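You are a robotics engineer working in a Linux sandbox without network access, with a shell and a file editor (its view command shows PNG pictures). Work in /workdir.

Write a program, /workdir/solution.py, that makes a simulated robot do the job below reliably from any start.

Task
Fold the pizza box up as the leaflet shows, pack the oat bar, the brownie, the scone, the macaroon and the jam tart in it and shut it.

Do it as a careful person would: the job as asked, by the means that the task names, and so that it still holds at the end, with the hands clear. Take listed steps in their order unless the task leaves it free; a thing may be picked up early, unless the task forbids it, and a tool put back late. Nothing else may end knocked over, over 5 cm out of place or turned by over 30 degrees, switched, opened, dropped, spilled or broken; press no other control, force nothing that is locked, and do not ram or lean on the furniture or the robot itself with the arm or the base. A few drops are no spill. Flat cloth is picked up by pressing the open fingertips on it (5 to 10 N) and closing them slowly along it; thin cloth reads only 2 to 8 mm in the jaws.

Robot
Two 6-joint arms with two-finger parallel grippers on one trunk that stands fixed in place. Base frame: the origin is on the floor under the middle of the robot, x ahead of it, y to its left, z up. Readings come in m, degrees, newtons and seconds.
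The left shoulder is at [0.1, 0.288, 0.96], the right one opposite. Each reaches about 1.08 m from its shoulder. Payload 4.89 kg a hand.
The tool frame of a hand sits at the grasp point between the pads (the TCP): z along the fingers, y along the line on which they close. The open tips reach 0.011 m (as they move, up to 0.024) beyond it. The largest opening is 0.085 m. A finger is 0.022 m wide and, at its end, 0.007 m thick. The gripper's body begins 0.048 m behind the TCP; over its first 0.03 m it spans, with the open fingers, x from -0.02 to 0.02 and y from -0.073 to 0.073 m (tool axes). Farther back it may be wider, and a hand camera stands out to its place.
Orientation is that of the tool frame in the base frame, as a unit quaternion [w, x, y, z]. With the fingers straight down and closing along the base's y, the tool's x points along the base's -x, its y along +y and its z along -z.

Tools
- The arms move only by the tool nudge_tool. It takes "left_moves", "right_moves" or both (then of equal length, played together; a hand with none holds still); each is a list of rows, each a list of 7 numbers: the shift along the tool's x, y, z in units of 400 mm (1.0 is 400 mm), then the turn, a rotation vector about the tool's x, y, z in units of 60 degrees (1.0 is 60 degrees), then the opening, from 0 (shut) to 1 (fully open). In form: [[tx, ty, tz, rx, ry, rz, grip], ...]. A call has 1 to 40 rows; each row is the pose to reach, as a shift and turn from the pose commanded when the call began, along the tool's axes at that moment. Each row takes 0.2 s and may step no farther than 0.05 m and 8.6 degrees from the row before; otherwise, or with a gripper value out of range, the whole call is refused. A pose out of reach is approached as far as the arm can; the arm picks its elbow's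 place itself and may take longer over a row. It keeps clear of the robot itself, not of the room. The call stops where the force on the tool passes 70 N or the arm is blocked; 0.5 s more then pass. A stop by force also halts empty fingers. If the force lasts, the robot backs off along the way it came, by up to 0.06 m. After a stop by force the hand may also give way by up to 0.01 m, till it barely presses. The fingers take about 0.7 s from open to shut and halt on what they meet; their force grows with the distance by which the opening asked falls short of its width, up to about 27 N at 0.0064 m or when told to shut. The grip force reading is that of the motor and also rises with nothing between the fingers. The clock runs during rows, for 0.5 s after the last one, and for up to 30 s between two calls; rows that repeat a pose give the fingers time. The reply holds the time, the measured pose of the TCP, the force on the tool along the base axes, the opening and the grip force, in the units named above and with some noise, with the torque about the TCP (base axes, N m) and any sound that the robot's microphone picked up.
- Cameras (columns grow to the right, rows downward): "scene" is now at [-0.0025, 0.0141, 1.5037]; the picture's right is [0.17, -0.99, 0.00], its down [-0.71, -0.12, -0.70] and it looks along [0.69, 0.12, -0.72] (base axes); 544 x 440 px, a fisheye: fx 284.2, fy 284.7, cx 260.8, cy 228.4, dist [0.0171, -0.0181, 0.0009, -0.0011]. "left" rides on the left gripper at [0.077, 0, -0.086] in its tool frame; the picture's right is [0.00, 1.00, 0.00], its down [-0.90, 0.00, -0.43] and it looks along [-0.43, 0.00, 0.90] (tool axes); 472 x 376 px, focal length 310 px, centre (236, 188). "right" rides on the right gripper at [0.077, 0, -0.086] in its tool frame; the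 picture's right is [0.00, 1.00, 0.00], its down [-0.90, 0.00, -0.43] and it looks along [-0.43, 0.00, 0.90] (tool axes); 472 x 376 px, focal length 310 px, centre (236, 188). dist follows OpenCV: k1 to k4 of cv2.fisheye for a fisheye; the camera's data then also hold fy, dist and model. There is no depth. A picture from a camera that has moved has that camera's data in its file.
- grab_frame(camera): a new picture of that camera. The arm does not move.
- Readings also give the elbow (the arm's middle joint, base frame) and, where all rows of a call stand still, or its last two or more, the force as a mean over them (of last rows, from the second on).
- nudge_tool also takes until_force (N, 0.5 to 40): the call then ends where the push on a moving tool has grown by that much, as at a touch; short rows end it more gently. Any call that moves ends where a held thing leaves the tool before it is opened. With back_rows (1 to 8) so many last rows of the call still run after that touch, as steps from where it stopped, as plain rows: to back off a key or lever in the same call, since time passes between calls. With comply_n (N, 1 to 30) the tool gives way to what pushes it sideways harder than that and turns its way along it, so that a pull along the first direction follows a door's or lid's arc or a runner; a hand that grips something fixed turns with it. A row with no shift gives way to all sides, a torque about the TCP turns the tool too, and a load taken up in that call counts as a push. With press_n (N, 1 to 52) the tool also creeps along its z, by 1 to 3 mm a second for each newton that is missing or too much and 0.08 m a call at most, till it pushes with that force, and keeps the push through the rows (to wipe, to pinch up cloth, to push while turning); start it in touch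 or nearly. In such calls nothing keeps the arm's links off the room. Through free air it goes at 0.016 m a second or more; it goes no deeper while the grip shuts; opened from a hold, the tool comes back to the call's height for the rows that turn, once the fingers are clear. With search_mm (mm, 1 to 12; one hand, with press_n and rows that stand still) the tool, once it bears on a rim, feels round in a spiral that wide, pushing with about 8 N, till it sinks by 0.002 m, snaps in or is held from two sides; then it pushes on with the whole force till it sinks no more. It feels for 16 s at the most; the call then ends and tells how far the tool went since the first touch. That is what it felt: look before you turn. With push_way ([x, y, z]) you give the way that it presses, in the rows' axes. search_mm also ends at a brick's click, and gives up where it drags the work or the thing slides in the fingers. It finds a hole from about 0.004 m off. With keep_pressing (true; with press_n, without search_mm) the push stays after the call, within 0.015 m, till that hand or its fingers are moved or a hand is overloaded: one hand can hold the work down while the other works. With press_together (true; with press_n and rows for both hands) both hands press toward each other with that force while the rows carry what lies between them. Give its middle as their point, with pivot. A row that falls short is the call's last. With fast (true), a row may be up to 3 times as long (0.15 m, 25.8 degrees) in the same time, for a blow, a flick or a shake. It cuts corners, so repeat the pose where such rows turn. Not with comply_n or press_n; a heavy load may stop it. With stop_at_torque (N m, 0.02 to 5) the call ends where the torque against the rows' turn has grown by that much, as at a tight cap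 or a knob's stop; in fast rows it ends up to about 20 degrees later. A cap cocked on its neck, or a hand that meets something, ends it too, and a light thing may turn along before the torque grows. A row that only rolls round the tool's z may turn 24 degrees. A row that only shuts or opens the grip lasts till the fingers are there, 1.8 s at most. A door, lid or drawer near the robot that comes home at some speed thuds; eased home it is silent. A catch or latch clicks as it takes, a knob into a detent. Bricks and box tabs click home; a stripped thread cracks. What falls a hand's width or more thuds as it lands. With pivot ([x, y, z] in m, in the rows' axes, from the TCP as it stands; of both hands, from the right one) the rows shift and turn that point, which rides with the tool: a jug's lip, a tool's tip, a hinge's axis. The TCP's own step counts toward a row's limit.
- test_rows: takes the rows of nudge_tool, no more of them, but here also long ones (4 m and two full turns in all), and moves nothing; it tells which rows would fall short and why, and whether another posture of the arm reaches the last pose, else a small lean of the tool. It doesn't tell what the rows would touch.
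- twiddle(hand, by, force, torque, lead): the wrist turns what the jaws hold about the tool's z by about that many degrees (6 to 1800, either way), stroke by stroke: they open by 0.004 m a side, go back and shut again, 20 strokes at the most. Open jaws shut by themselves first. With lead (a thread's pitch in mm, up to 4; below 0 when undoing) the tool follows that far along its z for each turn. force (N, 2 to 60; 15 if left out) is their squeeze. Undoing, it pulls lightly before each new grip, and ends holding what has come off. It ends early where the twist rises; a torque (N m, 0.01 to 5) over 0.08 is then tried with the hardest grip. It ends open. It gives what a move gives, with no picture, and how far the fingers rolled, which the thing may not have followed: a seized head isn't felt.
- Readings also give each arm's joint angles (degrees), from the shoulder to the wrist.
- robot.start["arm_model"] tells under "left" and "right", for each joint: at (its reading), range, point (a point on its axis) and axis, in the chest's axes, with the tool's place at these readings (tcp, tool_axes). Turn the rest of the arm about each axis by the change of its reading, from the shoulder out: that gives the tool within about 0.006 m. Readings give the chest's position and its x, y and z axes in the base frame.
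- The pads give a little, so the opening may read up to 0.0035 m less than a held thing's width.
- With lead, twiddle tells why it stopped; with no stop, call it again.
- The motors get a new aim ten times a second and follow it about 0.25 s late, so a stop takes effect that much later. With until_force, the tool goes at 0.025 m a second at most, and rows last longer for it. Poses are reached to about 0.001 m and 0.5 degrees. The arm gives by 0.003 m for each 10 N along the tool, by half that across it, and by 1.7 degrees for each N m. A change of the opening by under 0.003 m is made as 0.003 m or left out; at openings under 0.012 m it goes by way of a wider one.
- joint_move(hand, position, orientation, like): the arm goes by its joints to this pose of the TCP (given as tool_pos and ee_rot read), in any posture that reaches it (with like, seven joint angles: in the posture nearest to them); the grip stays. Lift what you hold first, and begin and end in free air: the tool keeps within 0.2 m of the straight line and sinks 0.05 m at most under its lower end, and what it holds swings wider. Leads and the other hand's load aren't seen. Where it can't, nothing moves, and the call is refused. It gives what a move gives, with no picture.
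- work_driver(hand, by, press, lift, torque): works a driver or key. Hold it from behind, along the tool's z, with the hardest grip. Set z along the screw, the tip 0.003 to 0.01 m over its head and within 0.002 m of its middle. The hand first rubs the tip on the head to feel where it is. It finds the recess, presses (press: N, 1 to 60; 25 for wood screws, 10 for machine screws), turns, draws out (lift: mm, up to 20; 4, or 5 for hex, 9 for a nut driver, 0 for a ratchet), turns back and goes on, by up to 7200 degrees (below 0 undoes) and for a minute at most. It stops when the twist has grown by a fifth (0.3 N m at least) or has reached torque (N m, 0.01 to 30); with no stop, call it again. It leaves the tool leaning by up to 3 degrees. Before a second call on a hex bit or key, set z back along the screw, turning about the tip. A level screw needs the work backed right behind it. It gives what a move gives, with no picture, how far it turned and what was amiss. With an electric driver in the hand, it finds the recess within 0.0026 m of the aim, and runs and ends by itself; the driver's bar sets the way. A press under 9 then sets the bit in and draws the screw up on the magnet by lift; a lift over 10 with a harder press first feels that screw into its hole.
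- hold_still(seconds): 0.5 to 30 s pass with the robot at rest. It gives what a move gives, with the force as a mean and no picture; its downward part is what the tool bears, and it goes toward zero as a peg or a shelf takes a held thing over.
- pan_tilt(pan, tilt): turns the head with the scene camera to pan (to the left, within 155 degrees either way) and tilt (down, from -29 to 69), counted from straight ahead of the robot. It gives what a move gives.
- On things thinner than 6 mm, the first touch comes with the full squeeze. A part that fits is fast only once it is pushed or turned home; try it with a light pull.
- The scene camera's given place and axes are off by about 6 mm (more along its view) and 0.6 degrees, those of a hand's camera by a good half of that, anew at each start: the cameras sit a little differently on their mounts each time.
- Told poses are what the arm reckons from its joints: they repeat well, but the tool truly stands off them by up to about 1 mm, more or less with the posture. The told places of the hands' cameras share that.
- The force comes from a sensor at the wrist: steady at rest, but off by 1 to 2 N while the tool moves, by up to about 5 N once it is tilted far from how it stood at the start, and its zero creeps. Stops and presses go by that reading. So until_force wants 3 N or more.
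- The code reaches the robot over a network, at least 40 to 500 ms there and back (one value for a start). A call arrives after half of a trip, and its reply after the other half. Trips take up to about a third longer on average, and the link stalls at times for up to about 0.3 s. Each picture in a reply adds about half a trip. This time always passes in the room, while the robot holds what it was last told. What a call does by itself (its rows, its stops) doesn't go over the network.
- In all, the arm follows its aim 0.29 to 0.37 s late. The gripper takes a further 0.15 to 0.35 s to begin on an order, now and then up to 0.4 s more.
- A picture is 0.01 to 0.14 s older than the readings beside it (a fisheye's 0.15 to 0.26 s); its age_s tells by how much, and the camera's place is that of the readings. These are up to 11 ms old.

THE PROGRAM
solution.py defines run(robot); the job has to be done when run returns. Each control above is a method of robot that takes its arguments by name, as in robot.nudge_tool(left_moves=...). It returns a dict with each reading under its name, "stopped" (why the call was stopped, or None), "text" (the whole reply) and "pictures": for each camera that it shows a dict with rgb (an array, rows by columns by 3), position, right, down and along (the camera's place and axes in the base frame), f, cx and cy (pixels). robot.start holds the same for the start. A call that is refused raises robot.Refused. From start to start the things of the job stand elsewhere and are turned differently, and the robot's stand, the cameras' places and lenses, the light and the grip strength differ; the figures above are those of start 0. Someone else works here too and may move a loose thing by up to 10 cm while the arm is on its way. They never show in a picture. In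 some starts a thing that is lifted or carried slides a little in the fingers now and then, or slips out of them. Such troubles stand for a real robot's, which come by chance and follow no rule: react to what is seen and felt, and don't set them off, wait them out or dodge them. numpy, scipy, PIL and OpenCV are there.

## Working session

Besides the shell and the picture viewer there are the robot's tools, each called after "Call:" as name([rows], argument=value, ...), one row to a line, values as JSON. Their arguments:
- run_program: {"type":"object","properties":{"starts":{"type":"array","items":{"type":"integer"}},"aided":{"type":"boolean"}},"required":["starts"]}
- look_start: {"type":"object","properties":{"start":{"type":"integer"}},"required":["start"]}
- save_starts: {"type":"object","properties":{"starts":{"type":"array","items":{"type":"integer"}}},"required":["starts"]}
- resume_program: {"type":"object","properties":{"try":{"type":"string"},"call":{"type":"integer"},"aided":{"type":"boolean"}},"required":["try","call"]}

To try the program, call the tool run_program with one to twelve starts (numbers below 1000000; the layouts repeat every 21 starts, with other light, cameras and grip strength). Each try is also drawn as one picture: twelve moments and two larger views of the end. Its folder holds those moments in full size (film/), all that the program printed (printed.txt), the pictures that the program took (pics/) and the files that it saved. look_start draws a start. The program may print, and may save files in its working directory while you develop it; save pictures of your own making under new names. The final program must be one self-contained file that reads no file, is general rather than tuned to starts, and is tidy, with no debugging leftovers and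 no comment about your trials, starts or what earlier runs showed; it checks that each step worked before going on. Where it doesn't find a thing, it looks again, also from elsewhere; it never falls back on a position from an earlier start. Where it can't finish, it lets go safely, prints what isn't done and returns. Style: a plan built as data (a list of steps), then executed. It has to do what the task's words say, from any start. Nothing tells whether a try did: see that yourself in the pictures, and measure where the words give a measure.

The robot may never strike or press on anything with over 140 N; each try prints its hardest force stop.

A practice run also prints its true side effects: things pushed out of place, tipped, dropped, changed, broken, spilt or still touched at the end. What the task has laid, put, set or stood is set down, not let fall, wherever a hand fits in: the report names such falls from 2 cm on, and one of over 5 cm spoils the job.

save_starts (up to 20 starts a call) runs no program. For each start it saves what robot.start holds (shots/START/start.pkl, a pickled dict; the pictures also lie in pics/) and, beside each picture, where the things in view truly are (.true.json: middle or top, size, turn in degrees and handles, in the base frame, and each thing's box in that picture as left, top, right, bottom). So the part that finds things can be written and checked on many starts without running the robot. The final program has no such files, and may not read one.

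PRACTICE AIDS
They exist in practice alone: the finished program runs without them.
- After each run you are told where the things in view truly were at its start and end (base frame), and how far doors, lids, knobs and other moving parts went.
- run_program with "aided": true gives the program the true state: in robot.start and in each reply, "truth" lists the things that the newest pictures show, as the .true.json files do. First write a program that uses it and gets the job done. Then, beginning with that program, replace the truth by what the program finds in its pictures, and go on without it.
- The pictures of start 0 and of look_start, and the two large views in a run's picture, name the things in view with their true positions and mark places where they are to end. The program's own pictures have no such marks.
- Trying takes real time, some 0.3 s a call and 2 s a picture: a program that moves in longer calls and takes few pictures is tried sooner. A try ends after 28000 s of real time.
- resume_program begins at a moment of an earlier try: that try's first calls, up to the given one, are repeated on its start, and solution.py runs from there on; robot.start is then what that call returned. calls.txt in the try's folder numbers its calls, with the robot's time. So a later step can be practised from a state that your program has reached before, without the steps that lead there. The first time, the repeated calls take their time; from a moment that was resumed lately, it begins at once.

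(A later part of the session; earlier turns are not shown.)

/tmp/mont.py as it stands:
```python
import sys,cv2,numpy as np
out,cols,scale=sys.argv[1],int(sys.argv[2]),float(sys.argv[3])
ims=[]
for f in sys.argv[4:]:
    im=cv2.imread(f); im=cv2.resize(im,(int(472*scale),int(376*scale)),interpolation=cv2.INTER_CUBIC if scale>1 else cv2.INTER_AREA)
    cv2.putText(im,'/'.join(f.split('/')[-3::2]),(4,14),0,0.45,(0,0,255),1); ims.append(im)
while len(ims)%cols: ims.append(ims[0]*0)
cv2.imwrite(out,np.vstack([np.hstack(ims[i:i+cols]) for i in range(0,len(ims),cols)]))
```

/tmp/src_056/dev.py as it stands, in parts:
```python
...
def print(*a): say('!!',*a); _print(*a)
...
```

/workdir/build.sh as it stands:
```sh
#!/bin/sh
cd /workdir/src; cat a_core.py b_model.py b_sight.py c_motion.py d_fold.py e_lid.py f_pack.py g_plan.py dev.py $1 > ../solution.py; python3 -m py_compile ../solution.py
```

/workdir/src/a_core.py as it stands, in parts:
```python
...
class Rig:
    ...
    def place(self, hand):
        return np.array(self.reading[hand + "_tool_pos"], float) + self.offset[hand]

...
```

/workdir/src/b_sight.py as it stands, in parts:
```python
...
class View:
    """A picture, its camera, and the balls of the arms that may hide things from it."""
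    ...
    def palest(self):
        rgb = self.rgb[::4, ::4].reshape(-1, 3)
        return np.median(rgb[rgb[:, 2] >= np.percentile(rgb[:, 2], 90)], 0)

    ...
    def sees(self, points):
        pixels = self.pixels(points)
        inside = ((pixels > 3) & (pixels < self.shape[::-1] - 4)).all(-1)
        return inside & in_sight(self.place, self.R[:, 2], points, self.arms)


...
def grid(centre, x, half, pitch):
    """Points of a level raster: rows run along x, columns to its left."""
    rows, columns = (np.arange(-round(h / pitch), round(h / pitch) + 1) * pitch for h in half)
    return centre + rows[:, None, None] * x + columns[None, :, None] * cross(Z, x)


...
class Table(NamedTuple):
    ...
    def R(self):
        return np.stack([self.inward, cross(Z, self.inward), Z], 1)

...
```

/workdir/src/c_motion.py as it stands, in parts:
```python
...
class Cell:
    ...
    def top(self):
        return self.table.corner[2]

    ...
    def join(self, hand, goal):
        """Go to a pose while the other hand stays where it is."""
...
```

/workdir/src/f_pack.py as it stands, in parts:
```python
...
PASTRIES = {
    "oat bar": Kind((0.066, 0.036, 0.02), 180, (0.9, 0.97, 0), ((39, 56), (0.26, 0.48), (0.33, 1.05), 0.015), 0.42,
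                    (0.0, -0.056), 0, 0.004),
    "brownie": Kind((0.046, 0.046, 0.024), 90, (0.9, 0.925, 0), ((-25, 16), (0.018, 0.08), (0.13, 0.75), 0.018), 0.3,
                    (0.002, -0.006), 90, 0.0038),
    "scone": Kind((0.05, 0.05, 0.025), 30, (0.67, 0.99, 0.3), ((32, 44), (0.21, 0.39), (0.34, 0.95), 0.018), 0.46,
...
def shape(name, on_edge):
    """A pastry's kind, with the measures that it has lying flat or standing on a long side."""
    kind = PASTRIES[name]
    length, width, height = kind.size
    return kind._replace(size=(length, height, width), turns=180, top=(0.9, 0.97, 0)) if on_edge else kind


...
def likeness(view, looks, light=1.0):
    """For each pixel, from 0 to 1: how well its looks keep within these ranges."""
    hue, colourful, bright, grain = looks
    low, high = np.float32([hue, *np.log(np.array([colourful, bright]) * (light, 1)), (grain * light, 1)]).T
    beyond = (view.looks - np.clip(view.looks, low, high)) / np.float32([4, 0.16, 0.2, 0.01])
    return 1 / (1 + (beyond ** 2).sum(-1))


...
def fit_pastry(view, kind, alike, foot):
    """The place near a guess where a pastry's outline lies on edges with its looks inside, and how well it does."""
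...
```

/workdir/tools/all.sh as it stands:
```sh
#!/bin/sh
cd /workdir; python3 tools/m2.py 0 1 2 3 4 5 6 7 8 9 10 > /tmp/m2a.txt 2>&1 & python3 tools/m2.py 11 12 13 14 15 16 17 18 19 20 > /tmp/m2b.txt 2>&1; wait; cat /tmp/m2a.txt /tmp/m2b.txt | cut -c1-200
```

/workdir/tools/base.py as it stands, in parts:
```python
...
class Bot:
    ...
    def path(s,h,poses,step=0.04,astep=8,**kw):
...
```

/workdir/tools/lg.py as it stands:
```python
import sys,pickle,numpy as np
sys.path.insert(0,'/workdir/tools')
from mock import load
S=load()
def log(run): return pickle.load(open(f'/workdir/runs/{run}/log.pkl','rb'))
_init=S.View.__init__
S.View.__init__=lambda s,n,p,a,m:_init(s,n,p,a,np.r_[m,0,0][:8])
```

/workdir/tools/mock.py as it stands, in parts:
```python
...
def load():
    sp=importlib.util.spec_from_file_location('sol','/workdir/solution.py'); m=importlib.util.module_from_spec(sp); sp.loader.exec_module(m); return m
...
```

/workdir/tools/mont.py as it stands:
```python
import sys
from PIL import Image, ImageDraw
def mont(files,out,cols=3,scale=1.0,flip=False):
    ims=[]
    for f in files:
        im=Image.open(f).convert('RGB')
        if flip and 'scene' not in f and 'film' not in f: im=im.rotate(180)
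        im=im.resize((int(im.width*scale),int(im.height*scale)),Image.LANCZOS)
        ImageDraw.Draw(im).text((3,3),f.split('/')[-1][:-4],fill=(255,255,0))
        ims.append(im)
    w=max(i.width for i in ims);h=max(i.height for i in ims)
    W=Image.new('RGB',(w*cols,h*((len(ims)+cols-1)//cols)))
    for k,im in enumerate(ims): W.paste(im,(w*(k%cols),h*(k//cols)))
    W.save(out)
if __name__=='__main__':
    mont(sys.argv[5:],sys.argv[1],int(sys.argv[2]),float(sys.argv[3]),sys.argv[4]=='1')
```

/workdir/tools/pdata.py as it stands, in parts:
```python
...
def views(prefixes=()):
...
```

```bash
cd /workdir && (nohup tools/all.sh > /tmp/all_1.txt 2>&1 &) ; cat src/b_sight.py; ls runs | tail -30
```

```text
# ---------------------------------------------------------------- pictures

class View:
    """A picture, its camera, and the balls of the arms that may hide things from it."""

    def __init__(self, name, picture, arms, mount):
        self.name, self.lens, self.arms = name, picture, arms
        self.shape = np.array(picture["rgb"].shape[:2])
        self.white = None
        self.mount(mount)

    def rgb(self):
        return cv2.GaussianBlur(np.asarray(self.lens["rgb"], np.float32), (0, 0), 0.6)

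    def palest(self):
        rgb = self.rgb[::4, ::4].reshape(-1, 3)
        return np.median(rgb[rgb[:, 2] >= np.percentile(rgb[:, 2], 90)], 0)

    def shades(self):
        return np.dstack([tint(self.rgb) / 0.09, np.log(self.rgb[..., 1] + 8) / 0.4])

    def looks(self):
        """Hue and the log of colourfulness, which glare leaves alone, the log of brightness, and the grain."""
        r, g, b = cv2.split((cv2.GaussianBlur(self.rgb, (0, 0), 0.8) + 4) / (np.float32(self.white) + 4))
        blue = np.log(self.rgb[..., 2] + 4)
        grain = cv2.GaussianBlur(np.minimum(np.abs(blue - cv2.GaussianBlur(blue, (0, 0), 2.5)), 0.08), (0, 0), 2)
        return np.dstack([np.degrees(np.arctan2(g - b, r - g)), np.log(np.hypot(g - b, r - g) + 1e-4), np.log(g), grain])

    def mount(self, error):
        """Correct the camera's told place by a shift and a turn in its own axes, and by its arm's level offset."""
        told = np.stack([self.lens[key] for key in ("right", "down", "along")], 1)
        self.place = self.lens["position"] + told @ error[:3] + (*error[6:], 0)
        self.R = told @ cv2.Rodrigues(np.array(error[3:6]))[0]

    def pixels(self, points):
        seen, lens = (points - self.place) @ self.R, self.lens
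        if lens.get("model") == "fisheye":
            aside = np.hypot(seen[..., 0], seen[..., 1]) + 1e-9
            angle = np.arctan2(aside, seen[..., 2])
            scale = angle * np.polyval([*lens["dist"][::-1], 1], angle ** 2) / aside
        else:
            scale = 1 / np.maximum(seen[..., 2], 1e-3)
        return seen[..., :2] * scale[..., None] * [lens["f"], lens.get("fy", lens["f"])] + [lens["cx"], lens["cy"]]

    def at(self, pixels, layers=None):
        flat = pixels.reshape(len(pixels), -1, 2).astype(np.float32)
        layers = self.rgb if layers is None else layers
        return cv2.remap(layers, flat, None, cv2.INTER_LINEAR).reshape(pixels.shape[:-1] + layers.shape[2:])

    def sees(self, points):
        pixels = self.pixels(points)
        inside = ((pixels > 3) & (pixels < self.shape[::-1] - 4)).all(-1)
        return inside & in_sight(self.place, self.R[:, 2], points, self.arms)


def in_sight(eye, along, points, arms):
    """Whether points lie ahead of an eye with no ball of the arms in between."""
    rays = (points - eye).astype(np.float32)
    length = np.linalg.norm(rays, axis=-1)
    rays /= length[..., None]
    free = rays @ along > 0.55
    for *centre, radius in arms:
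        to = centre - eye
        if to @ to > (radius + 0.02) ** 2:
            ahead = rays @ to
            free &= (ahead < math.sqrt(to @ to - (radius * 1.1) ** 2)) | (ahead > length)
    return free


def grid(centre, x, half, pitch):
    """Points of a level raster: rows run along x, columns to its left."""
    rows, columns = (np.arange(-round(h / pitch), round(h / pitch) + 1) * pitch for h in half)
    return centre + rows[:, None, None] * x + columns[None, :, None] * cross(Z, x)


def tint(rgb):
    """How much more red than green and green than blue a colour has, whatever its brightness."""
    return -np.diff(np.log(rgb + 8), axis=-1)


def stencil(polygons, shape):
    mask = np.zeros(shape, np.uint8)
    for polygon in polygons:
        cv2.fillConvexPoly(mask, cv2.convexHull(np.round(np.clip(polygon, -3e3, 3e3) * 16).astype(np.int32)), 1, shift=4)
    return mask


def grown(mask, cells):
    size = 2 * abs(cells) + 1
    change = cv2.dilate if cells > 0 else cv2.erode
    return change(mask.astype(np.uint8), cv2.getStructuringElement(cv2.MORPH_ELLIPSE, (size, size))) > 0


def shadows(carton, eye):
    """Each panel as it covers the table when seen from the eye."""
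    return [eye + (c - eye) * ((carton.centre[2] - eye[2]) / (c[:, 2:] - eye[2])) for c in map(carton.corners, PANELS)]


def covered(carton, eye, points):
    """The cells of a raster that the carton covers."""
    steps = np.stack([points[0, 1] - points[0, 0], points[1, 0] - points[0, 0]], 1)
    return stencil([(c - points[0, 0]) @ steps / (steps[:, 0] @ steps[:, 0]) for c in shadows(carton, eye)], points.shape[:2])


# ---------------------------------------------------------------- finding the carton

def search_carton(view, guess, reach, turns):
    """The place within reach of a guess where the carton's outline covers card and has none around it, with a score."""
    pitch = 0.005
    points = grid(guess.centre, X, (reach + 0.43, reach + 0.43), pitch)
    rgb, seen = view.at(view.pixels(points)), view.sees(points)
    brightness = np.percentile(rgb[seen][:, 1], 85) if seen.any() else 1.0
    card = (np.clip((rgb[..., 1] - rgb[..., 2]) / brightness, 0, 0.3) - 0.13) * seen
    patch, best = grid(guess.centre, X, (0.43, 0.43), pitch), (-1.0, guess)
    for yaw in guess.yaw + turns:
        inside = covered(guess.placed(guess.centre, yaw), view.place, patch) > 0
        ring = grown(inside, 6) & ~inside
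        weights = inside / inside.sum() - ring / ring.sum()
        scores = cv2.matchTemplate(card.astype(np.float32), weights.astype(np.float32), cv2.TM_CCORR)
        row, column = np.unravel_index(scores.argmax(), scores.shape)
        if scores[row, column] > best[0]:
            best = (scores[row, column], guess.placed(points[row + len(patch) // 2, column + len(patch) // 2], yaw))
    return best


def outline_marks():
    """Points along the panels' edges, except at the tabs: panel, place (along, away) and the edge's direction."""
    marks = []
    for k, panel in enumerate(PANELS.values()):
        corners = np.array(panel.outline)
        for a, b in zip(corners, np.roll(corners, -1, 0)):
            length = np.linalg.norm(b - a)
            count = int(length / 0.006)
            marks += [(k, *(a + (b - a) * t / count), *(b - a) / length) for t in range(1, count)]
    return np.array([mark for mark in marks if mark[0] != list(PANELS).index("inner wall") or not 0.032 < abs(mark[1]) < 0.07])


MARKS = outline_marks()


def marks_of(marks, names):
    """Which marks lie on these panels or on those that hang from them."""
    return np.isin(marks[:, 0], [list(PANELS).index(n) for name in names for n in with_children(name)])


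def mark_places(carton, marks):
    """Each mark's place, the direction of its edge and the normal of its panel."""
    point, along, away, face = np.array([carton.plate(name) for name in PANELS])[marks[:, 0].astype(int)].transpose(1, 0, 2)
    return point + marks[:, 1:2] * along + marks[:, 2:3] * away, marks[:, 3:4] * along + marks[:, 4:5] * away, face


def contour(carton, view):
    """The marks on the carton's contour in a view, which face of the card shows there, and the contour's normals."""
    faces = [[carton.corners(name) + s * CARD / 2 * carton.plate(name)[3] for s in (-1, 1)] for name in PANELS]
    mask = stencil([2 * view.pixels(np.vstack(both)) for both in faces], 2 * view.shape)
    points, edge, face = mark_places(carton, MARKS)
    pixels = view.pixels(points)
    normals = (view.pixels(points + 0.001 * edge) - pixels) @ [[0, 1], [-1, 0]]
    normals /= np.linalg.norm(normals, axis=1)[:, None] + 1e-9
    thickness = view.pixels(points + CARD / 2 * face) - pixels
    found = []
    for normal in (normals, -normals):
        side = np.sign((thickness * normal).sum(1))
        probes = (pixels + side[:, None] * thickness)[:, None] + normal[:, None] * np.array([-4, 1.2, 3, 6])[:, None]
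        filled = cv2.remap(mask, 2 * probes.astype(np.float32), None, cv2.INTER_NEAREST)
        found.append(np.c_[MARKS, side, normal][(filled == [1, 0, 0, 0]).all(1) & view.sees(points)])
    return np.vstack(found)


def contour_pixels(carton, view, marks):
    points, _, face = mark_places(carton, marks)
    return view.pixels(points + marks[:, 5:6] * face * CARD / 2)


def card_edges(view, pixels, normals, reach):
    """How far along each normal the card gives way to the table; nan where it doesn't."""
    steps = np.arange(-reach - 2.5, reach + 3, 0.5)
    rgb = view.at(pixels[:, None] + steps[:, None] * normals[:, None])
    brown = rgb[..., 0] - rgb[..., 2]
    hue = tint(rgb).sum(-1)
    inner, outer = np.s_[:, :-10], np.s_[:, 10:]
    likely = (hue[inner] - hue[outer] > 0.25) & (rgb[..., 2][outer] > 1.15 * rgb[..., 2][inner])
    fall = (brown[:, 3:-7] - brown[:, 7:-3]) / (np.maximum(brown[inner], 0) + 10)
    best = (fall * likely * (1 - 0.3 * np.abs(steps[5:-5]) / reach)).argmax(1)
    rows = np.arange(len(pixels))
    window = brown[rows[:, None], best[:, None] + np.arange(11)]
    share = np.clip((window - window[:, -1:]) / np.maximum(window[:, :1] - window[:, -1:], 1), 0, 1)
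    return np.where(likely[rows, best] & (fall[rows, best] > 0.15), steps[best] + 0.5 * share.sum(1) - 0.25, np.nan)


def fit_carton(carton, views, play, mounts=None, height_play=1e-6):
    """Fit the carton's contour to the views. play tells how far panels may be off, in degrees. If mounts are
    given, they are fitted too. Returns the carton and, for each view, the marks it should show and which it does."""
    names, cameras = list(play), sorted({view.name for view in views}) if mounts else []
    spread = [0.02, 0.02, height_play, 3.0, *play.values()]
    for camera in cameras:
        spread += [0.006] * 3 + [0.008] * 3 + [1e-6] * 2 if camera == "scene" else [0.003] * 3 + [0.005] * 3 + [0.0012] * 2
    spread = np.array(spread)

    def model(state):
        values = state * spread
        for view in views if mounts else ():
            mounts[view.name] = values[4 + len(names):].reshape(-1, 8)[cameras.index(view.name)]
            view.mount(mounts[view.name])
        bent = {name: carton.angles[name] + change for name, change in zip(names, values[4:])}
        return Carton(carton.centre + values[:3], carton.yaw + values[3], {**carton.angles, **bent})

    state = np.zeros(len(spread))
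    for reach in (28, 16, 10, 6, 4, 3):
        now, matches = model(state), []
        for view in views:
            marks = contour(now, view)
            if len(marks):
                pixels = contour_pixels(now, view, marks)
                offsets = card_edges(view, pixels, marks[:, 6:], min(reach, 6) if view.name == "scene" else reach)
                matches.append((view, marks, (pixels * marks[:, 6:]).sum(1) + offsets))
        if not matches:
            return carton, []

        def misses(state):
            now = model(state)
            return np.concatenate([(contour_pixels(now, view, marks) * marks[:, 6:]).sum(1) - target
                                   for view, marks, target in matches])

        miss = misses(state)
        slopes = np.stack([(misses(state + 0.01 * e) - miss) / 0.01 for e in np.eye(len(state))], 1)
        found, change = np.isfinite(miss), np.zeros(len(state))
        for scale in np.geomspace(reach, reach / 5, 6):
            weights = 0.5 / (1 + ((miss[found] + slopes[found] @ change) / scale) ** 2) ** 2
            weighted = slopes[found].T * weights
            change = -np.linalg.solve(weighted @ slopes[found] + np.eye(len(state)), weighted @ miss[found] + state)
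        state = state + change
    good = np.split(np.abs(np.nan_to_num(misses(state), nan=9)) < 1.5, np.cumsum([len(m[1]) for m in matches]))
    return model(state), [(view, marks, hits) for (view, marks, _), hits in zip(matches, good)]


# ---------------------------------------------------------------- finding the table and the board

class Table(NamedTuple):
    """The table top: its front edge's right end, the level direction away from that edge, its length and depth."""
    corner: np.ndarray
    inward: np.ndarray
    length: float
    depth: float

    @property
    def R(self):
        return np.stack([self.inward, cross(Z, self.inward), Z], 1)

    def local(self, points):
        return (points - self.corner) @ self.R

    def block(self, low, high):
        low, high = np.array(low), np.array(high)
        return Block(self.corner + self.R @ (low + high) / 2, self.R, (high - low) / 2)


def bare_table(view, carton, points):
    """The cells of a raster that look like the table around the carton."""
    rgb, seen = view.at(view.pixels(points)), view.sees(points)
    card = covered(carton, view.place, points)
    around = rgb[grown(card, 10) & ~grown(card, 3) & seen]
    around = around[around[:, 2] >= np.median(around[:, 2])]
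    colour = np.median(around, 0)
    off = np.abs(tint(cv2.blur(rgb, (3, 3))) - tint(colour))
    return grown(grown(seen & (off < [0.065, 0.11]).all(-1) & (rgb[..., 1] > 0.62 * colour[1]), -1), 1), card, seen


def find_table(view, carton):
    pitch = 0.004
    points = grid(carton.centre, carton.x, (0.6, 0.9), pitch)
    bare, card, seen = bare_table(view, carton, points)
    rim = points[1:][bare[1:] & ~bare[:-1] & (grown(seen, -3) & ~grown(card, 3))[1:]] - carton.centre
    best = (0, None)
    for yaw in np.arange(-45, 45, 0.5):
        depth = rim @ swing(carton.x, carton.y, yaw)[0]
        counts = np.convolve(np.histogram(depth, np.arange(-0.4, 0.0, pitch))[0], np.ones(3), "same")
        if counts.max() > best[0]:
            best = (counts.max(), rim[np.abs(depth + 0.4 - (counts.argmax() + 0.5) * pitch) < 0.01])
    if best[0] < 0.15 / pitch:
        raise Failed("the table's edge was not found")
    middle = best[1].mean(0)
    inward = unit(cross(np.linalg.svd(best[1] - middle, full_matrices=False)[2][0], Z))
    inward *= -np.sign(inward @ middle)
    front = Table(carton.centre + middle - inward * pitch / 2, inward, 0.0, 0.0)
    strip = grid(front.corner, inward, (0.016, 0.9), pitch)
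    cells = np.rint((strip - points[0, 0]) @ np.stack([carton.x, carton.y], 1) / pitch).astype(int)
    cells = tuple(np.clip(cells[..., k], 0, bare.shape[k] - 1) for k in (0, 1))
    edge = (bare[cells][-1] & ~bare[cells][0]) | card[cells].any(0)
    edge = np.flatnonzero(np.convolve(edge, np.ones(7), "same") == 7)
    if not len(edge):
        raise Failed("the table's ends were not found")
    lacking = max(round(TABLE_LENGTH / pitch) - np.ptp(edge) - 6, 0)
    hidden = np.r_[~grown(seen, -3)[cells].all(0)[:edge.min() - 4][::-1][:lacking], False].argmin()
    right, left = (np.array([edge.min() - 3 - hidden, edge.max() + 3]) - strip.shape[1] // 2) * pitch
    depth, along, _ = front.local(points[bare]).T
    far = np.percentile(np.r_[0, depth[(along > left - 0.2) & (along < left)]], 99.5)
    table = Table(front.corner + right * front.R[:, 1], inward, left - right, far)
    depth, along, _ = table.local(np.zeros(3))
    if far < 0.2 or depth > -0.2 or not 0 < along < table.length:
        raise Failed("the table was not found in front of the robot")
    return table


def find_leaflet(view, carton, table):
    """The block behind the blank in which the leaflet stands, wide enough for all that hides the wall there."""
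    along = np.arange(0.05, table.length - 0.05, 0.005)
    behind = table.corner + np.array([[(table.depth + d, a, 0) for a in along] for d in np.arange(0.02, 0.1, 0.01)]) @ table.R.T
    pink = tint(view.at(view.pixels(behind))) @ [1, -1]
    other = np.median(pink, 0) < np.median(pink[:, -30:]) - 0.06
    other = along[np.convolve(other | ~view.sees(behind).all(0), np.ones(9), "same") > 7]
    foot = max(table.depth - 0.13, *(table.local(carton.corners(name))[:, 0].max() for name in PANELS))
    right, left = other.min(initial=table.length / 2) - 0.02, other.max(initial=0.1) + 0.02
    return table.block((foot, right, 0), (table.depth, left, 0.32))


def find_board(view, carton, table):
    """The block that the serving board and the pastries on it take up."""
    pitch = 0.004
    points = grid(table.corner + table.R @ (table.depth / 2, table.length / 2, 0) + 0.008 * Z, table.inward,
                  (table.depth / 2 - 0.005, table.length / 2 - 0.005), pitch)
    rgb = view.at(view.pixels(points))
    bare, card, seen = bare_table(view, carton, points)
    colour = np.median(rgb[bare], 0)
    wood = seen & ~grown(card, 2) & (rgb[..., 2] < 0.55 * colour[2]) & (tint(rgb)[..., 0] > tint(colour)[0] + 0.15)
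    count, labels, stats, _ = cv2.connectedComponentsWithStats(grown(grown(grown(wood, 2), -5), 3).astype(np.uint8))
    if count < 2 or stats[1:, 4].max() * pitch ** 2 < 0.02:
        raise Failed("the serving board was not found")
    centre, size, yaw = cv2.minAreaRect(points[labels == 1 + stats[1:, 4].argmax()][:, :2].astype(np.float32))
    return Block(np.array([*centre, table.corner[2] + 0.018]), turn(Z, yaw), np.array([*size, 0.036]) / 2 + pitch / 2)
055_start356
056_start360
056_start363
056_start365
056_start366
056_start368
056_start369
056_start371
056_start372
056_start373
056_start377
056_start392
056_start413
057_start369
058_start420
058_start422
058_start423
058_start424
058_start430
058_start433
058_start434
058_start436
058_start437
058_start438
058_start439
058_start440
059_start433
060_start433
061_start371
062_start371
```

```bash
cd /workdir && cat tools/mock.py; cat runs/058_start439/printed.txt; ls runs/058_start439/pics | sed -n '1,400p' | tr '\n' ' ' | tail -c 2500; nproc
```

```text
import numpy as np, pickle, sys, time, importlib.util
from scipy.spatial.transform import Rotation as Rot
def load():
    sp=importlib.util.spec_from_file_location('sol','/workdir/solution.py'); m=importlib.util.module_from_spec(sp); sp.loader.exec_module(m); return m
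class Mock:
    class Refused(Exception): pass
    audit=None
    def __init__(s,start=10,poses=None):
        s.start=pickle.load(open(f'/workdir/shots/{start}/start.pkl','rb')); s.t=0; s.n=0; s.P={}; s.f={'left':[0,0,0],'right':[0,0,0]}
        for h in('left','right'):
            w,x,y,z=s.start[h+'_ee_rot']; s.P[h]=[np.array(s.start[h+'_tool_pos']),Rot.from_quat([x,y,z,w]).as_matrix(),1.0]
        if poses:
            s.P.update({h:list(v) for h,v in poses.items()}); s.start={**s.start,**s.read()}
    def read(s,stopped=None):
        r={'t':s.t,'stopped':stopped,'text':'','pictures':{}}; s.n+=1
        for h,(p,R,g) in s.P.items():
            x,y,z,w=Rot.from_matrix(R).as_quat(); r.update({h+'_tool_pos':list(p),h+'_ee_rot':[w,x,y,z],h+'_force':s.f[h],h+'_moment':[0,0,0],h+'_gripper_width':max(g*0.085,0.003),h+'_finger_force':0,h+'_joint angles':[0]*7})
        return r
    def nudge_tool(s,left_moves=None,right_moves=None,until_force=None,press_n=None,**kw):
        for h,rows in(('left',left_moves),('right',right_moves)):
            if not rows: continue
            assert len(rows)<=40; p0,R0,_=s.P[h]; p,R=p0,R0
            for r in rows[:max(1,len(rows)//2)] if until_force else rows:
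                q=p0+R0@np.array(r[:3])*0.4; Q=R0@Rot.from_rotvec(np.array(r[3:6])*60,degrees=True).as_matrix()
                assert np.linalg.norm(q-p)<0.05 and Rot.from_matrix(R.T@Q).magnitude()<np.radians(8.6) and 0<=r[6]<=1,(r,np.linalg.norm(q-p))
                p,R=q,Q; s.t+=0.2
                if s.audit: s.audit(h,p,R,r[6])
            s.P[h]=[p,R,r[6]]; s.f[h]=[0,0,press_n or 0]
        s.t+=0.8; return s.read('touch' if until_force else None)
    def hold_still(s,seconds): s.t+=seconds; return s.read()
    def grab_frame(s,camera): return s.read()
    def pan_tilt(s,**k): return s.read()
pack the brownie: the brownie is not between the fingers
pack the brownie: the brownie was not found
pack the brownie: the brownie was not found
pack the brownie: the brownie was not found
pack the brownie: the brownie was not found
Not done: pack the brownie; pack the scone; pack the macaroon; pack the jam tart; see that all five are in the box; shut the lid; take the hands away
son 405_right.png 415_right.json 415_right.png 421_right.json 421_right.png 424_left.json 424_left.png 432_right.json 432_right.png 435_scene.json 435_scene.png 438_left.json 438_left.png 442_left.json 442_left.png 451_scene.json 451_scene.png 459_left.json 459_left.png 462_left.json 462_left.png 465_scene.json 465_scene.png 468_left.json 468_left.png 471_left.json 471_left.png 481_left.json 481_left.png 487_scene.json 487_scene.png 489_scene.json 489_scene.png 492_left.json 492_left.png 495_scene.json 495_scene.png 498_left.json 498_left.png 502_left.json 502_left.png 505_left.json 505_left.png 508_left.json 508_left.png 511_left.json 511_left.png 514_left.json 514_left.png 517_left.json 517_left.png 521_left.json 521_left.png 531_scene.json 531_scene.png 539_left.json 539_left.png 542_left.json 542_left.png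 545_left.json 545_left.png 548_left.json 548_left.png 551_left.json 551_left.png 554_left.json 554_left.png 557_left.json 557_left.png 561_left.json 561_left.png 566_left.json 566_left.png 569_left.json 569_left.png 572_left.json 572_left.png 575_left.json 575_left.png 578_left.json 578_left.png 581_left.json 581_left.png 584_left.json 584_left.png 589_scene.json 589_scene.png 591_scene.json 591_scene.png 594_left.json 594_left.png 597_scene.json 597_scene.png 600_left.json 600_left.png 603_left.json 603_left.png 606_left.json 606_left.png 609_left.json 609_left.png 613_left.json 613_left.png 617_left.json 617_left.png 620_left.json 620_left.png 623_left.json 623_left.png 626_left.json 626_left.png 629_left.json 629_left.png 632_left.json 632_left.png 637_right.json 637_right.png 642_scene.json 642_scene.png 644_scene.json 644_scene.png 647_right.json 647_right.png 650_scene.json 650_scene.png 653_left.json 653_left.png 657_left.json 657_left.png 660_left.json 660_left.png 663_left.json 663_left.png 666_left.json 666_left.png 669_left.json 669_left.png 672_left.json 672_left.png 675_left.json 675_left.png 678_left.json 678_left.png 681_left.json 681_left.png 684_left.json 684_left.png 687_right.json 687_right.png 692_scene.json 692_scene.png 694_scene.json 694_scene.png 697_right.json 697_right.png 700_scene.json 700_scene.png 703_left.json 703_left.png 706_right.json 706_right.png 709_left.json 709_left.png 713_right.json 713_right.png 717_left.json 717_left.png 721_left.json 721_left.png 724_left.json 724_left.png 727_left.json 727_left.png 730_right.json 730_right.png 734_left.json 734_left.png 737_left.json 737_left.png 741_left.json 741_left.png 2
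```

```bash
cd /workdir && pkill -f tools/m2.py; sleep 1
sed -i "s#spec_from_file_location('sol','/workdir/solution.py')#spec_from_file_location('sol',__import__('os').environ.get('SOL','/workdir/solution.py'))#" tools/mock.py
cat > tools/all.sh <<'E'
#!/bin/sh
cd /workdir; cp solution.py /tmp/dry_sol.py; export SOL=/tmp/dry_sol.py; python3 tools/m2.py 0 1 2 3 4 5 6 7 8 9 10 > /tmp/m2a.txt 2>&1 & python3 tools/m2.py 11 12 13 14 15 16 17 18 19 20 > /tmp/m2b.txt 2>&1; wait; cat /tmp/m2a.txt /tmp/m2b.txt | cut -c1-200
E
./build.sh; (nohup tools/all.sh > /tmp/all_1.txt 2>&1 &)
python3 /tmp/mont.py /tmp/m.png 3 1 runs/058_start439/pics/{498,502,505,511,517,521}_left.png
```

```text
(no output)
```

View /tmp/m.png

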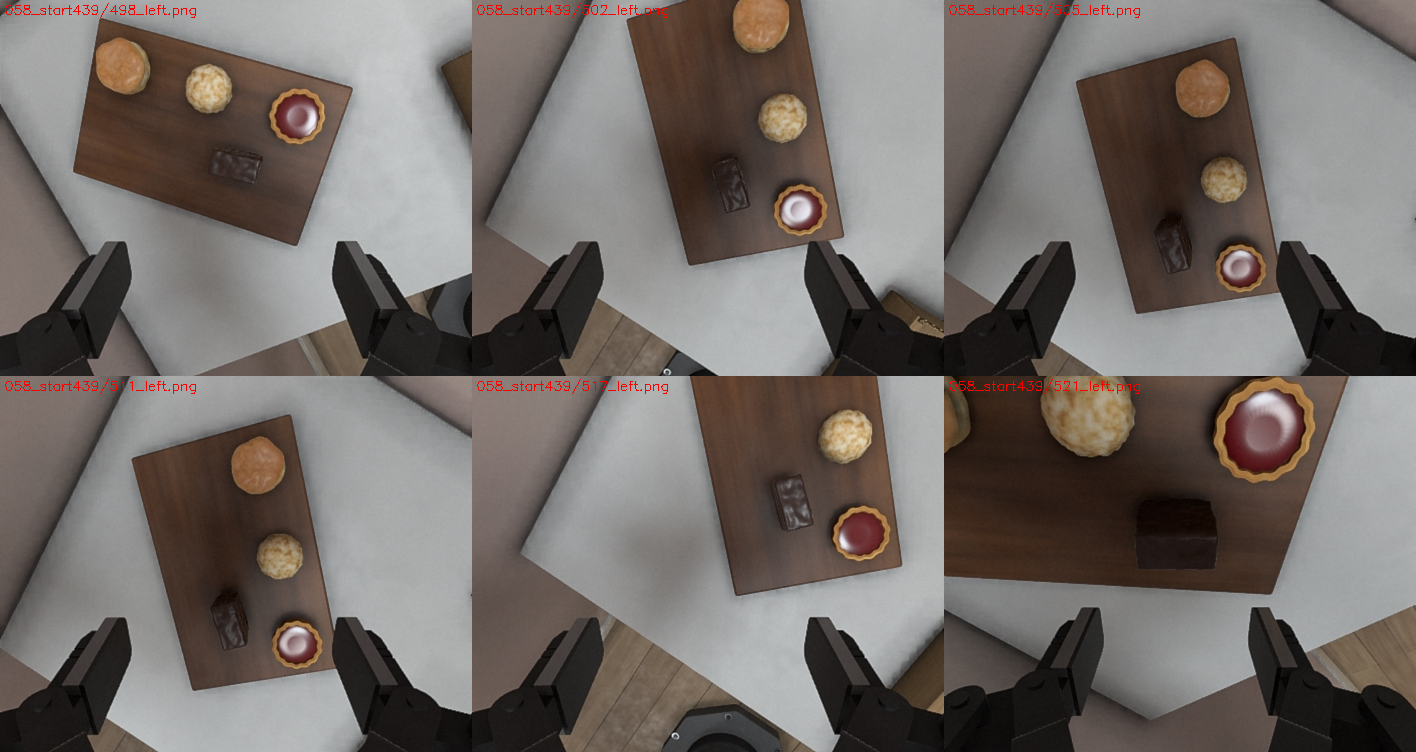

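```bash
cd /workdir && cat runs/058_start439/pics/498_left.json | head -c 900; echo; cat tools/p3.py | head -50; cat tools/pdata.py | head -40; python3 /tmp/mont.py /tmp/m.png 4 0.75 runs/058_start439/pics/{539,542,545,548,551,554,557,561,594,606,609,613}_left.png
```

```text
{"position": [0.8386, 0.3775, 1.0506], "right": [-0.4681, -0.8698, -0.1562], "down": [-0.8798, 0.4422, 0.1745], "along": [-0.0827, 0.2192, -0.9721], "f": 309.6, "cx": 236.0, "cy": 188.0, "age_s": 0.087}
import sys; sys.path.insert(0,'/workdir/tools')
from pdata import *
import collections
W=collections.defaultdict(list); V=list(views())
for tag,v,T,e in V: W[tag.split(':')[0],v.name].append(v.white())
np.set_printoptions(precision=2,suppress=True,linewidth=200)
for n,k in S.PASTRIES.items():
    I=[];C=[]
    for tag,v,T,e in V:
        t=T.get(n)
        if not t: continue
        p=np.array([*t['centre'][:2],t['foot_top_z'][0]])
        if p[2]<0.756 and np.linalg.norm(p-v.place)<0.4 and v.sees(S.grid(p+[0,0,0.015],S.X,(0.025,0.025),0.025)).all():
            white=np.median(W[tag.split(':')[0],v.name],0); ring=S.top_outline(k,t['yaw'])[0]
            I.append(S.shade(v.at(v.pixels(p+ring)[None]),white)[0]); C.append(S.shade(v.at(v.pixels(p+ring*[.65,.65,1])[None]),white)[0])
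    for lab,A in (('rim',np.array(I)),('core',np.array(C))):
        M=np.median(A,1); print(n,lab,len(A),'pix 10/50/90',*np.percentile(A.reshape(-1,3),(10,50,90),axis=0).T,' view min/max',*np.c_[M.min(0),M.max(0)])
import sys,glob,json,pickle,os,collections; sys.path.insert(0,'/workdir/tools')
from lg import *
def views(prefixes=()):
    for f in sorted(glob.glob('/workdir/runs/*/log.pkl')):
        run=f.split('/')[-2]
        if int(run[:3])<34 or prefixes and not any(a in run for a in prefixes): continue
        W=collections.defaultdict(list)
        for k,e in enumerate(pickle.load(open(f,'rb'))):
            if run.startswith('043') and k>=12: continue
            v=S.View(e['camera'],e['picture'],e['arms'],e['mount']); W[v.name].append(v.palest()); v.white=np.median(W[v.name],0)
            if e['camera']!='scene' and e['step'][:4]!='shut' and any(n in e['truth'] for n in S.PASTRIES) and e['carton']:
                yield f'{run}:{k}',v,e['truth'],e
def found(v,e):
    F={}
    for edges,n,p in S.rate_pastries(v,S.Table(*e['table']),S.Carton(*e['carton']),S.Block(*e['fixtures']['board'])):
        if n not in F and all(np.linalg.norm(p.foot-o[1].foot)>0.03 for o in F.values()): F[n]=(edges,p)
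    return F
```

View /tmp/m.png

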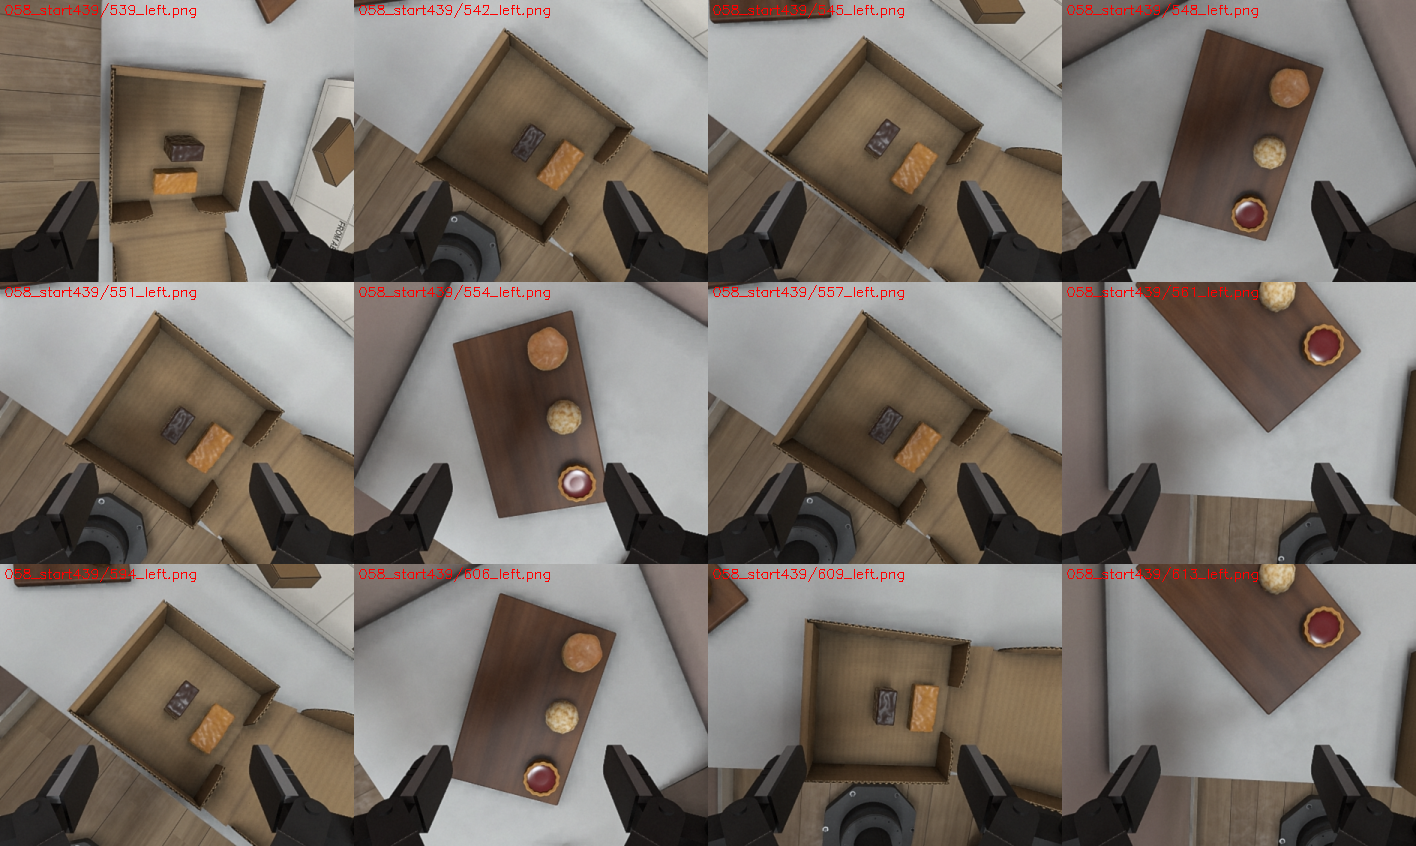

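```bash
cd /workdir && cat > /tmp/edge1.py <<'E'
import sys,json,glob; sys.path.insert(0,'/workdir/tools')
from lg import *
from PIL import Image
run='/workdir/runs/058_start439/pics/'
def view(n):
    j=json.load(open(run+f'{n}_left.json')); j={k:(np.array(v) if isinstance(v,list) else v) for k,v in j.items()}; j['rgb']=np.array(Image.open(run+f'{n}_left.png').convert('RGB'))
    return S.View('left',j,np.zeros((0,4)),np.zeros(8))
W=[view(f.split('/')[-1][:3]).palest() for f in glob.glob(run+'*_left.png')]; white=np.median(W,0)
def ground(v,px,z):
    ray=v.R@np.array([(px[0]-236)/309.6,(px[1]-188)/309.6,1]); return v.place+ray*(z-v.place[2])/ray[2]
b=ground(view(502),(259,184),0.75+0.044); c=ground(view(542),(232,190),0.743+0.044); print(b,c)
for ns,top,z in(((498,502,505,508,511,514,517,521),b,0.75),((539,542,545,551,557,594,600,603,609,647,653,657,663,669,703,709,713,721,727),c,0.743)):
  for n in ns:
    try: v=view(n)
    except: continue
    v.white=white
    if not v.sees(top[None]).all(): continue
    k=S.PASTRIES['brownie']; alike=S.likeness(v,k.looks,S.SHADOW if n==521 else 1); out=[]
    mid=np.array([*top[:2],z+0.03]); ray=mid-v.place
    for e in(False,True):
        form=S.shape('brownie',e); foot=v.place+ray*(z+0.8*form.size[2]-v.place[2])/ray[2]; s,p=S.fit_pastry(v,form,alike,np.array([*foot[:2],z])); out.append(f'{s:.2f} {((p.foot-top)[:2]*1000).round()} {p.yaw:.0f}')
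    print(n,round(np.degrees(np.arccos(-ray[2]/np.linalg.norm(ray)))),' | '.join(out))
E
python3 /tmp/edge1.py
```

```text
[0.83412823 0.42861106 0.794     ] [0.73561374 0.1294008  0.787     ]
498 11 0.26 [-1.  3.] 51 | 0.39 [-1. -3.] 52
502 8 0.28 [-9. -2.] 50 | 0.49 [-2. -1.] 52
505 21 0.24 [-6. -4.] 48 | 0.49 [-1. -1.] 47
511 21 0.25 [-6. -5.] 51 | 0.52 [-0. -0.] 48
517 9 0.35 [-10.   3.] 47 | 0.45 [-5.  4.] 54
521 33 0.35 [-4.  6.] 46 | 0.55 [-0.  1.] 51
539 28 0.13 [  8. -12.] 6 | 0.25 [-1. -3.] 2
542 8 0.16 [-2.  7.] 1 | 0.34 [-2.  0.] 0
545 12 0.16 [ 3. 10.] 1 | 0.30 [-3.  0.] 2
551 8 0.17 [-3.  7.] 1 | 0.34 [-1. -0.] 0
557 9 0.17 [-2.  7.] 0 | 0.34 [-1. -0.] 2
594 14 0.16 [ 4. 10.] 1 | 0.30 [-3.  0.] 3
603 8 0.17 [-2.  7.] 0 | 0.36 [-0.  0.] 1
609 14 0.20 [ -4. -13.] 88 | 0.35 [2. 1.] -2
657 8 0.16 [-3.  7.] 1 | 0.32 [-1. -0.] 3
663 8 0.17 [-2.  7.] 0 | 0.34 [-0. -0.] 0
```

```bash
cd /workdir && cat > /tmp/edge2.py <<'E'
import sys; sys.path.insert(0,'/workdir/tools')
from pdata import *
R=collections.defaultdict(list)
for i,(tag,v,T,e) in enumerate(views(['056_'])):
    if not e['step'].startswith(('pack','see')) or i%3: continue
    for n,k in S.PASTRIES.items():
        t=T.get(n)
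        if not t: continue
        p=np.array([*t['centre'][:2],t['foot_top_z'][0]]); d=np.linalg.norm(p-v.place)
        if p[2]<0.756 and 0.24<d<0.4 and v.sees(S.grid(p+[0,0,0.015],S.X,(0.03,0.03),0.03)).all():
            alike=S.likeness(v,k.looks); ray=p+0.8*k.size[2]*S.Z-v.place; s=[]
            for on in(False,True):
                form=S.shape(n,on); foot=v.place+ray*(p[2]+0.8*form.size[2]-v.place[2])/ray[2]; s.append(S.fit_pastry(v,form,alike,np.array([*foot[:2],p[2]]))[0])
            R[n].append((*s,tag))
for n,r in R.items():
    a=np.array([x[:2] for x in r]); print(n,len(a),'flat',np.percentile(a[:,0],(0,10,50)).round(2),'edge',np.percentile(a[:,1],(50,90,100)).round(2),'worst',[(round(x[0],2),round(x[1],2),x[2]) for x in sorted(r,key=lambda x:x[0]-x[1])[:3]])
E
time python3 /tmp/edge2.py
```

```text
oat bar 43 flat [0.15 0.8  0.89] edge [0.66 0.74 0.79] worst [(np.float32(0.15), np.float32(0.16), '056_start369:51'), (np.float32(0.81), np.float32(0.71), '056_start377:70'), (np.float32(0.89), np.float32(0.79), '056_start372:63')]
scone 35 flat [0.48 0.61 0.79] edge [0.55 0.6  0.66] worst [(np.float32(0.58), np.float32(0.56), '056_start371:82'), (np.float32(0.48), np.float32(0.45), '056_start368:77'), (np.float32(0.48), np.float32(0.44), '056_start368:63')]
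macaroon 33 flat [0.42 0.5  0.65] edge [0.52 0.61 0.69] worst [(np.float32(0.59), np.float32(0.69), '056_start372:76'), (np.float32(0.48), np.float32(0.51), '056_start360:85'), (np.float32(0.56), np.float32(0.57), '056_start365:76')]
jam tart 29 flat [0.59 0.73 0.83] edge [0.45 0.48 0.49] worst [(np.float32(0.59), np.float32(0.42), '056_start372:84'), (np.float32(0.72), np.float32(0.46), '056_start366:76'), (np.float32(0.72), np.float32(0.45), '056_start369:80')]
brownie 44 flat [0.37 0.63 0.74] edge [0.53 0.59 0.62] worst [(np.float32(0.59), np.float32(0.54), '056_start369:47'), (np.float32(0.37), np.float32(0.32), '056_start369:72'), (np.float32(0.66), np.float32(0.6), '056_start363:57')]
real	0m55.484s
user	0m26.495s
sys	0m0.888s
```

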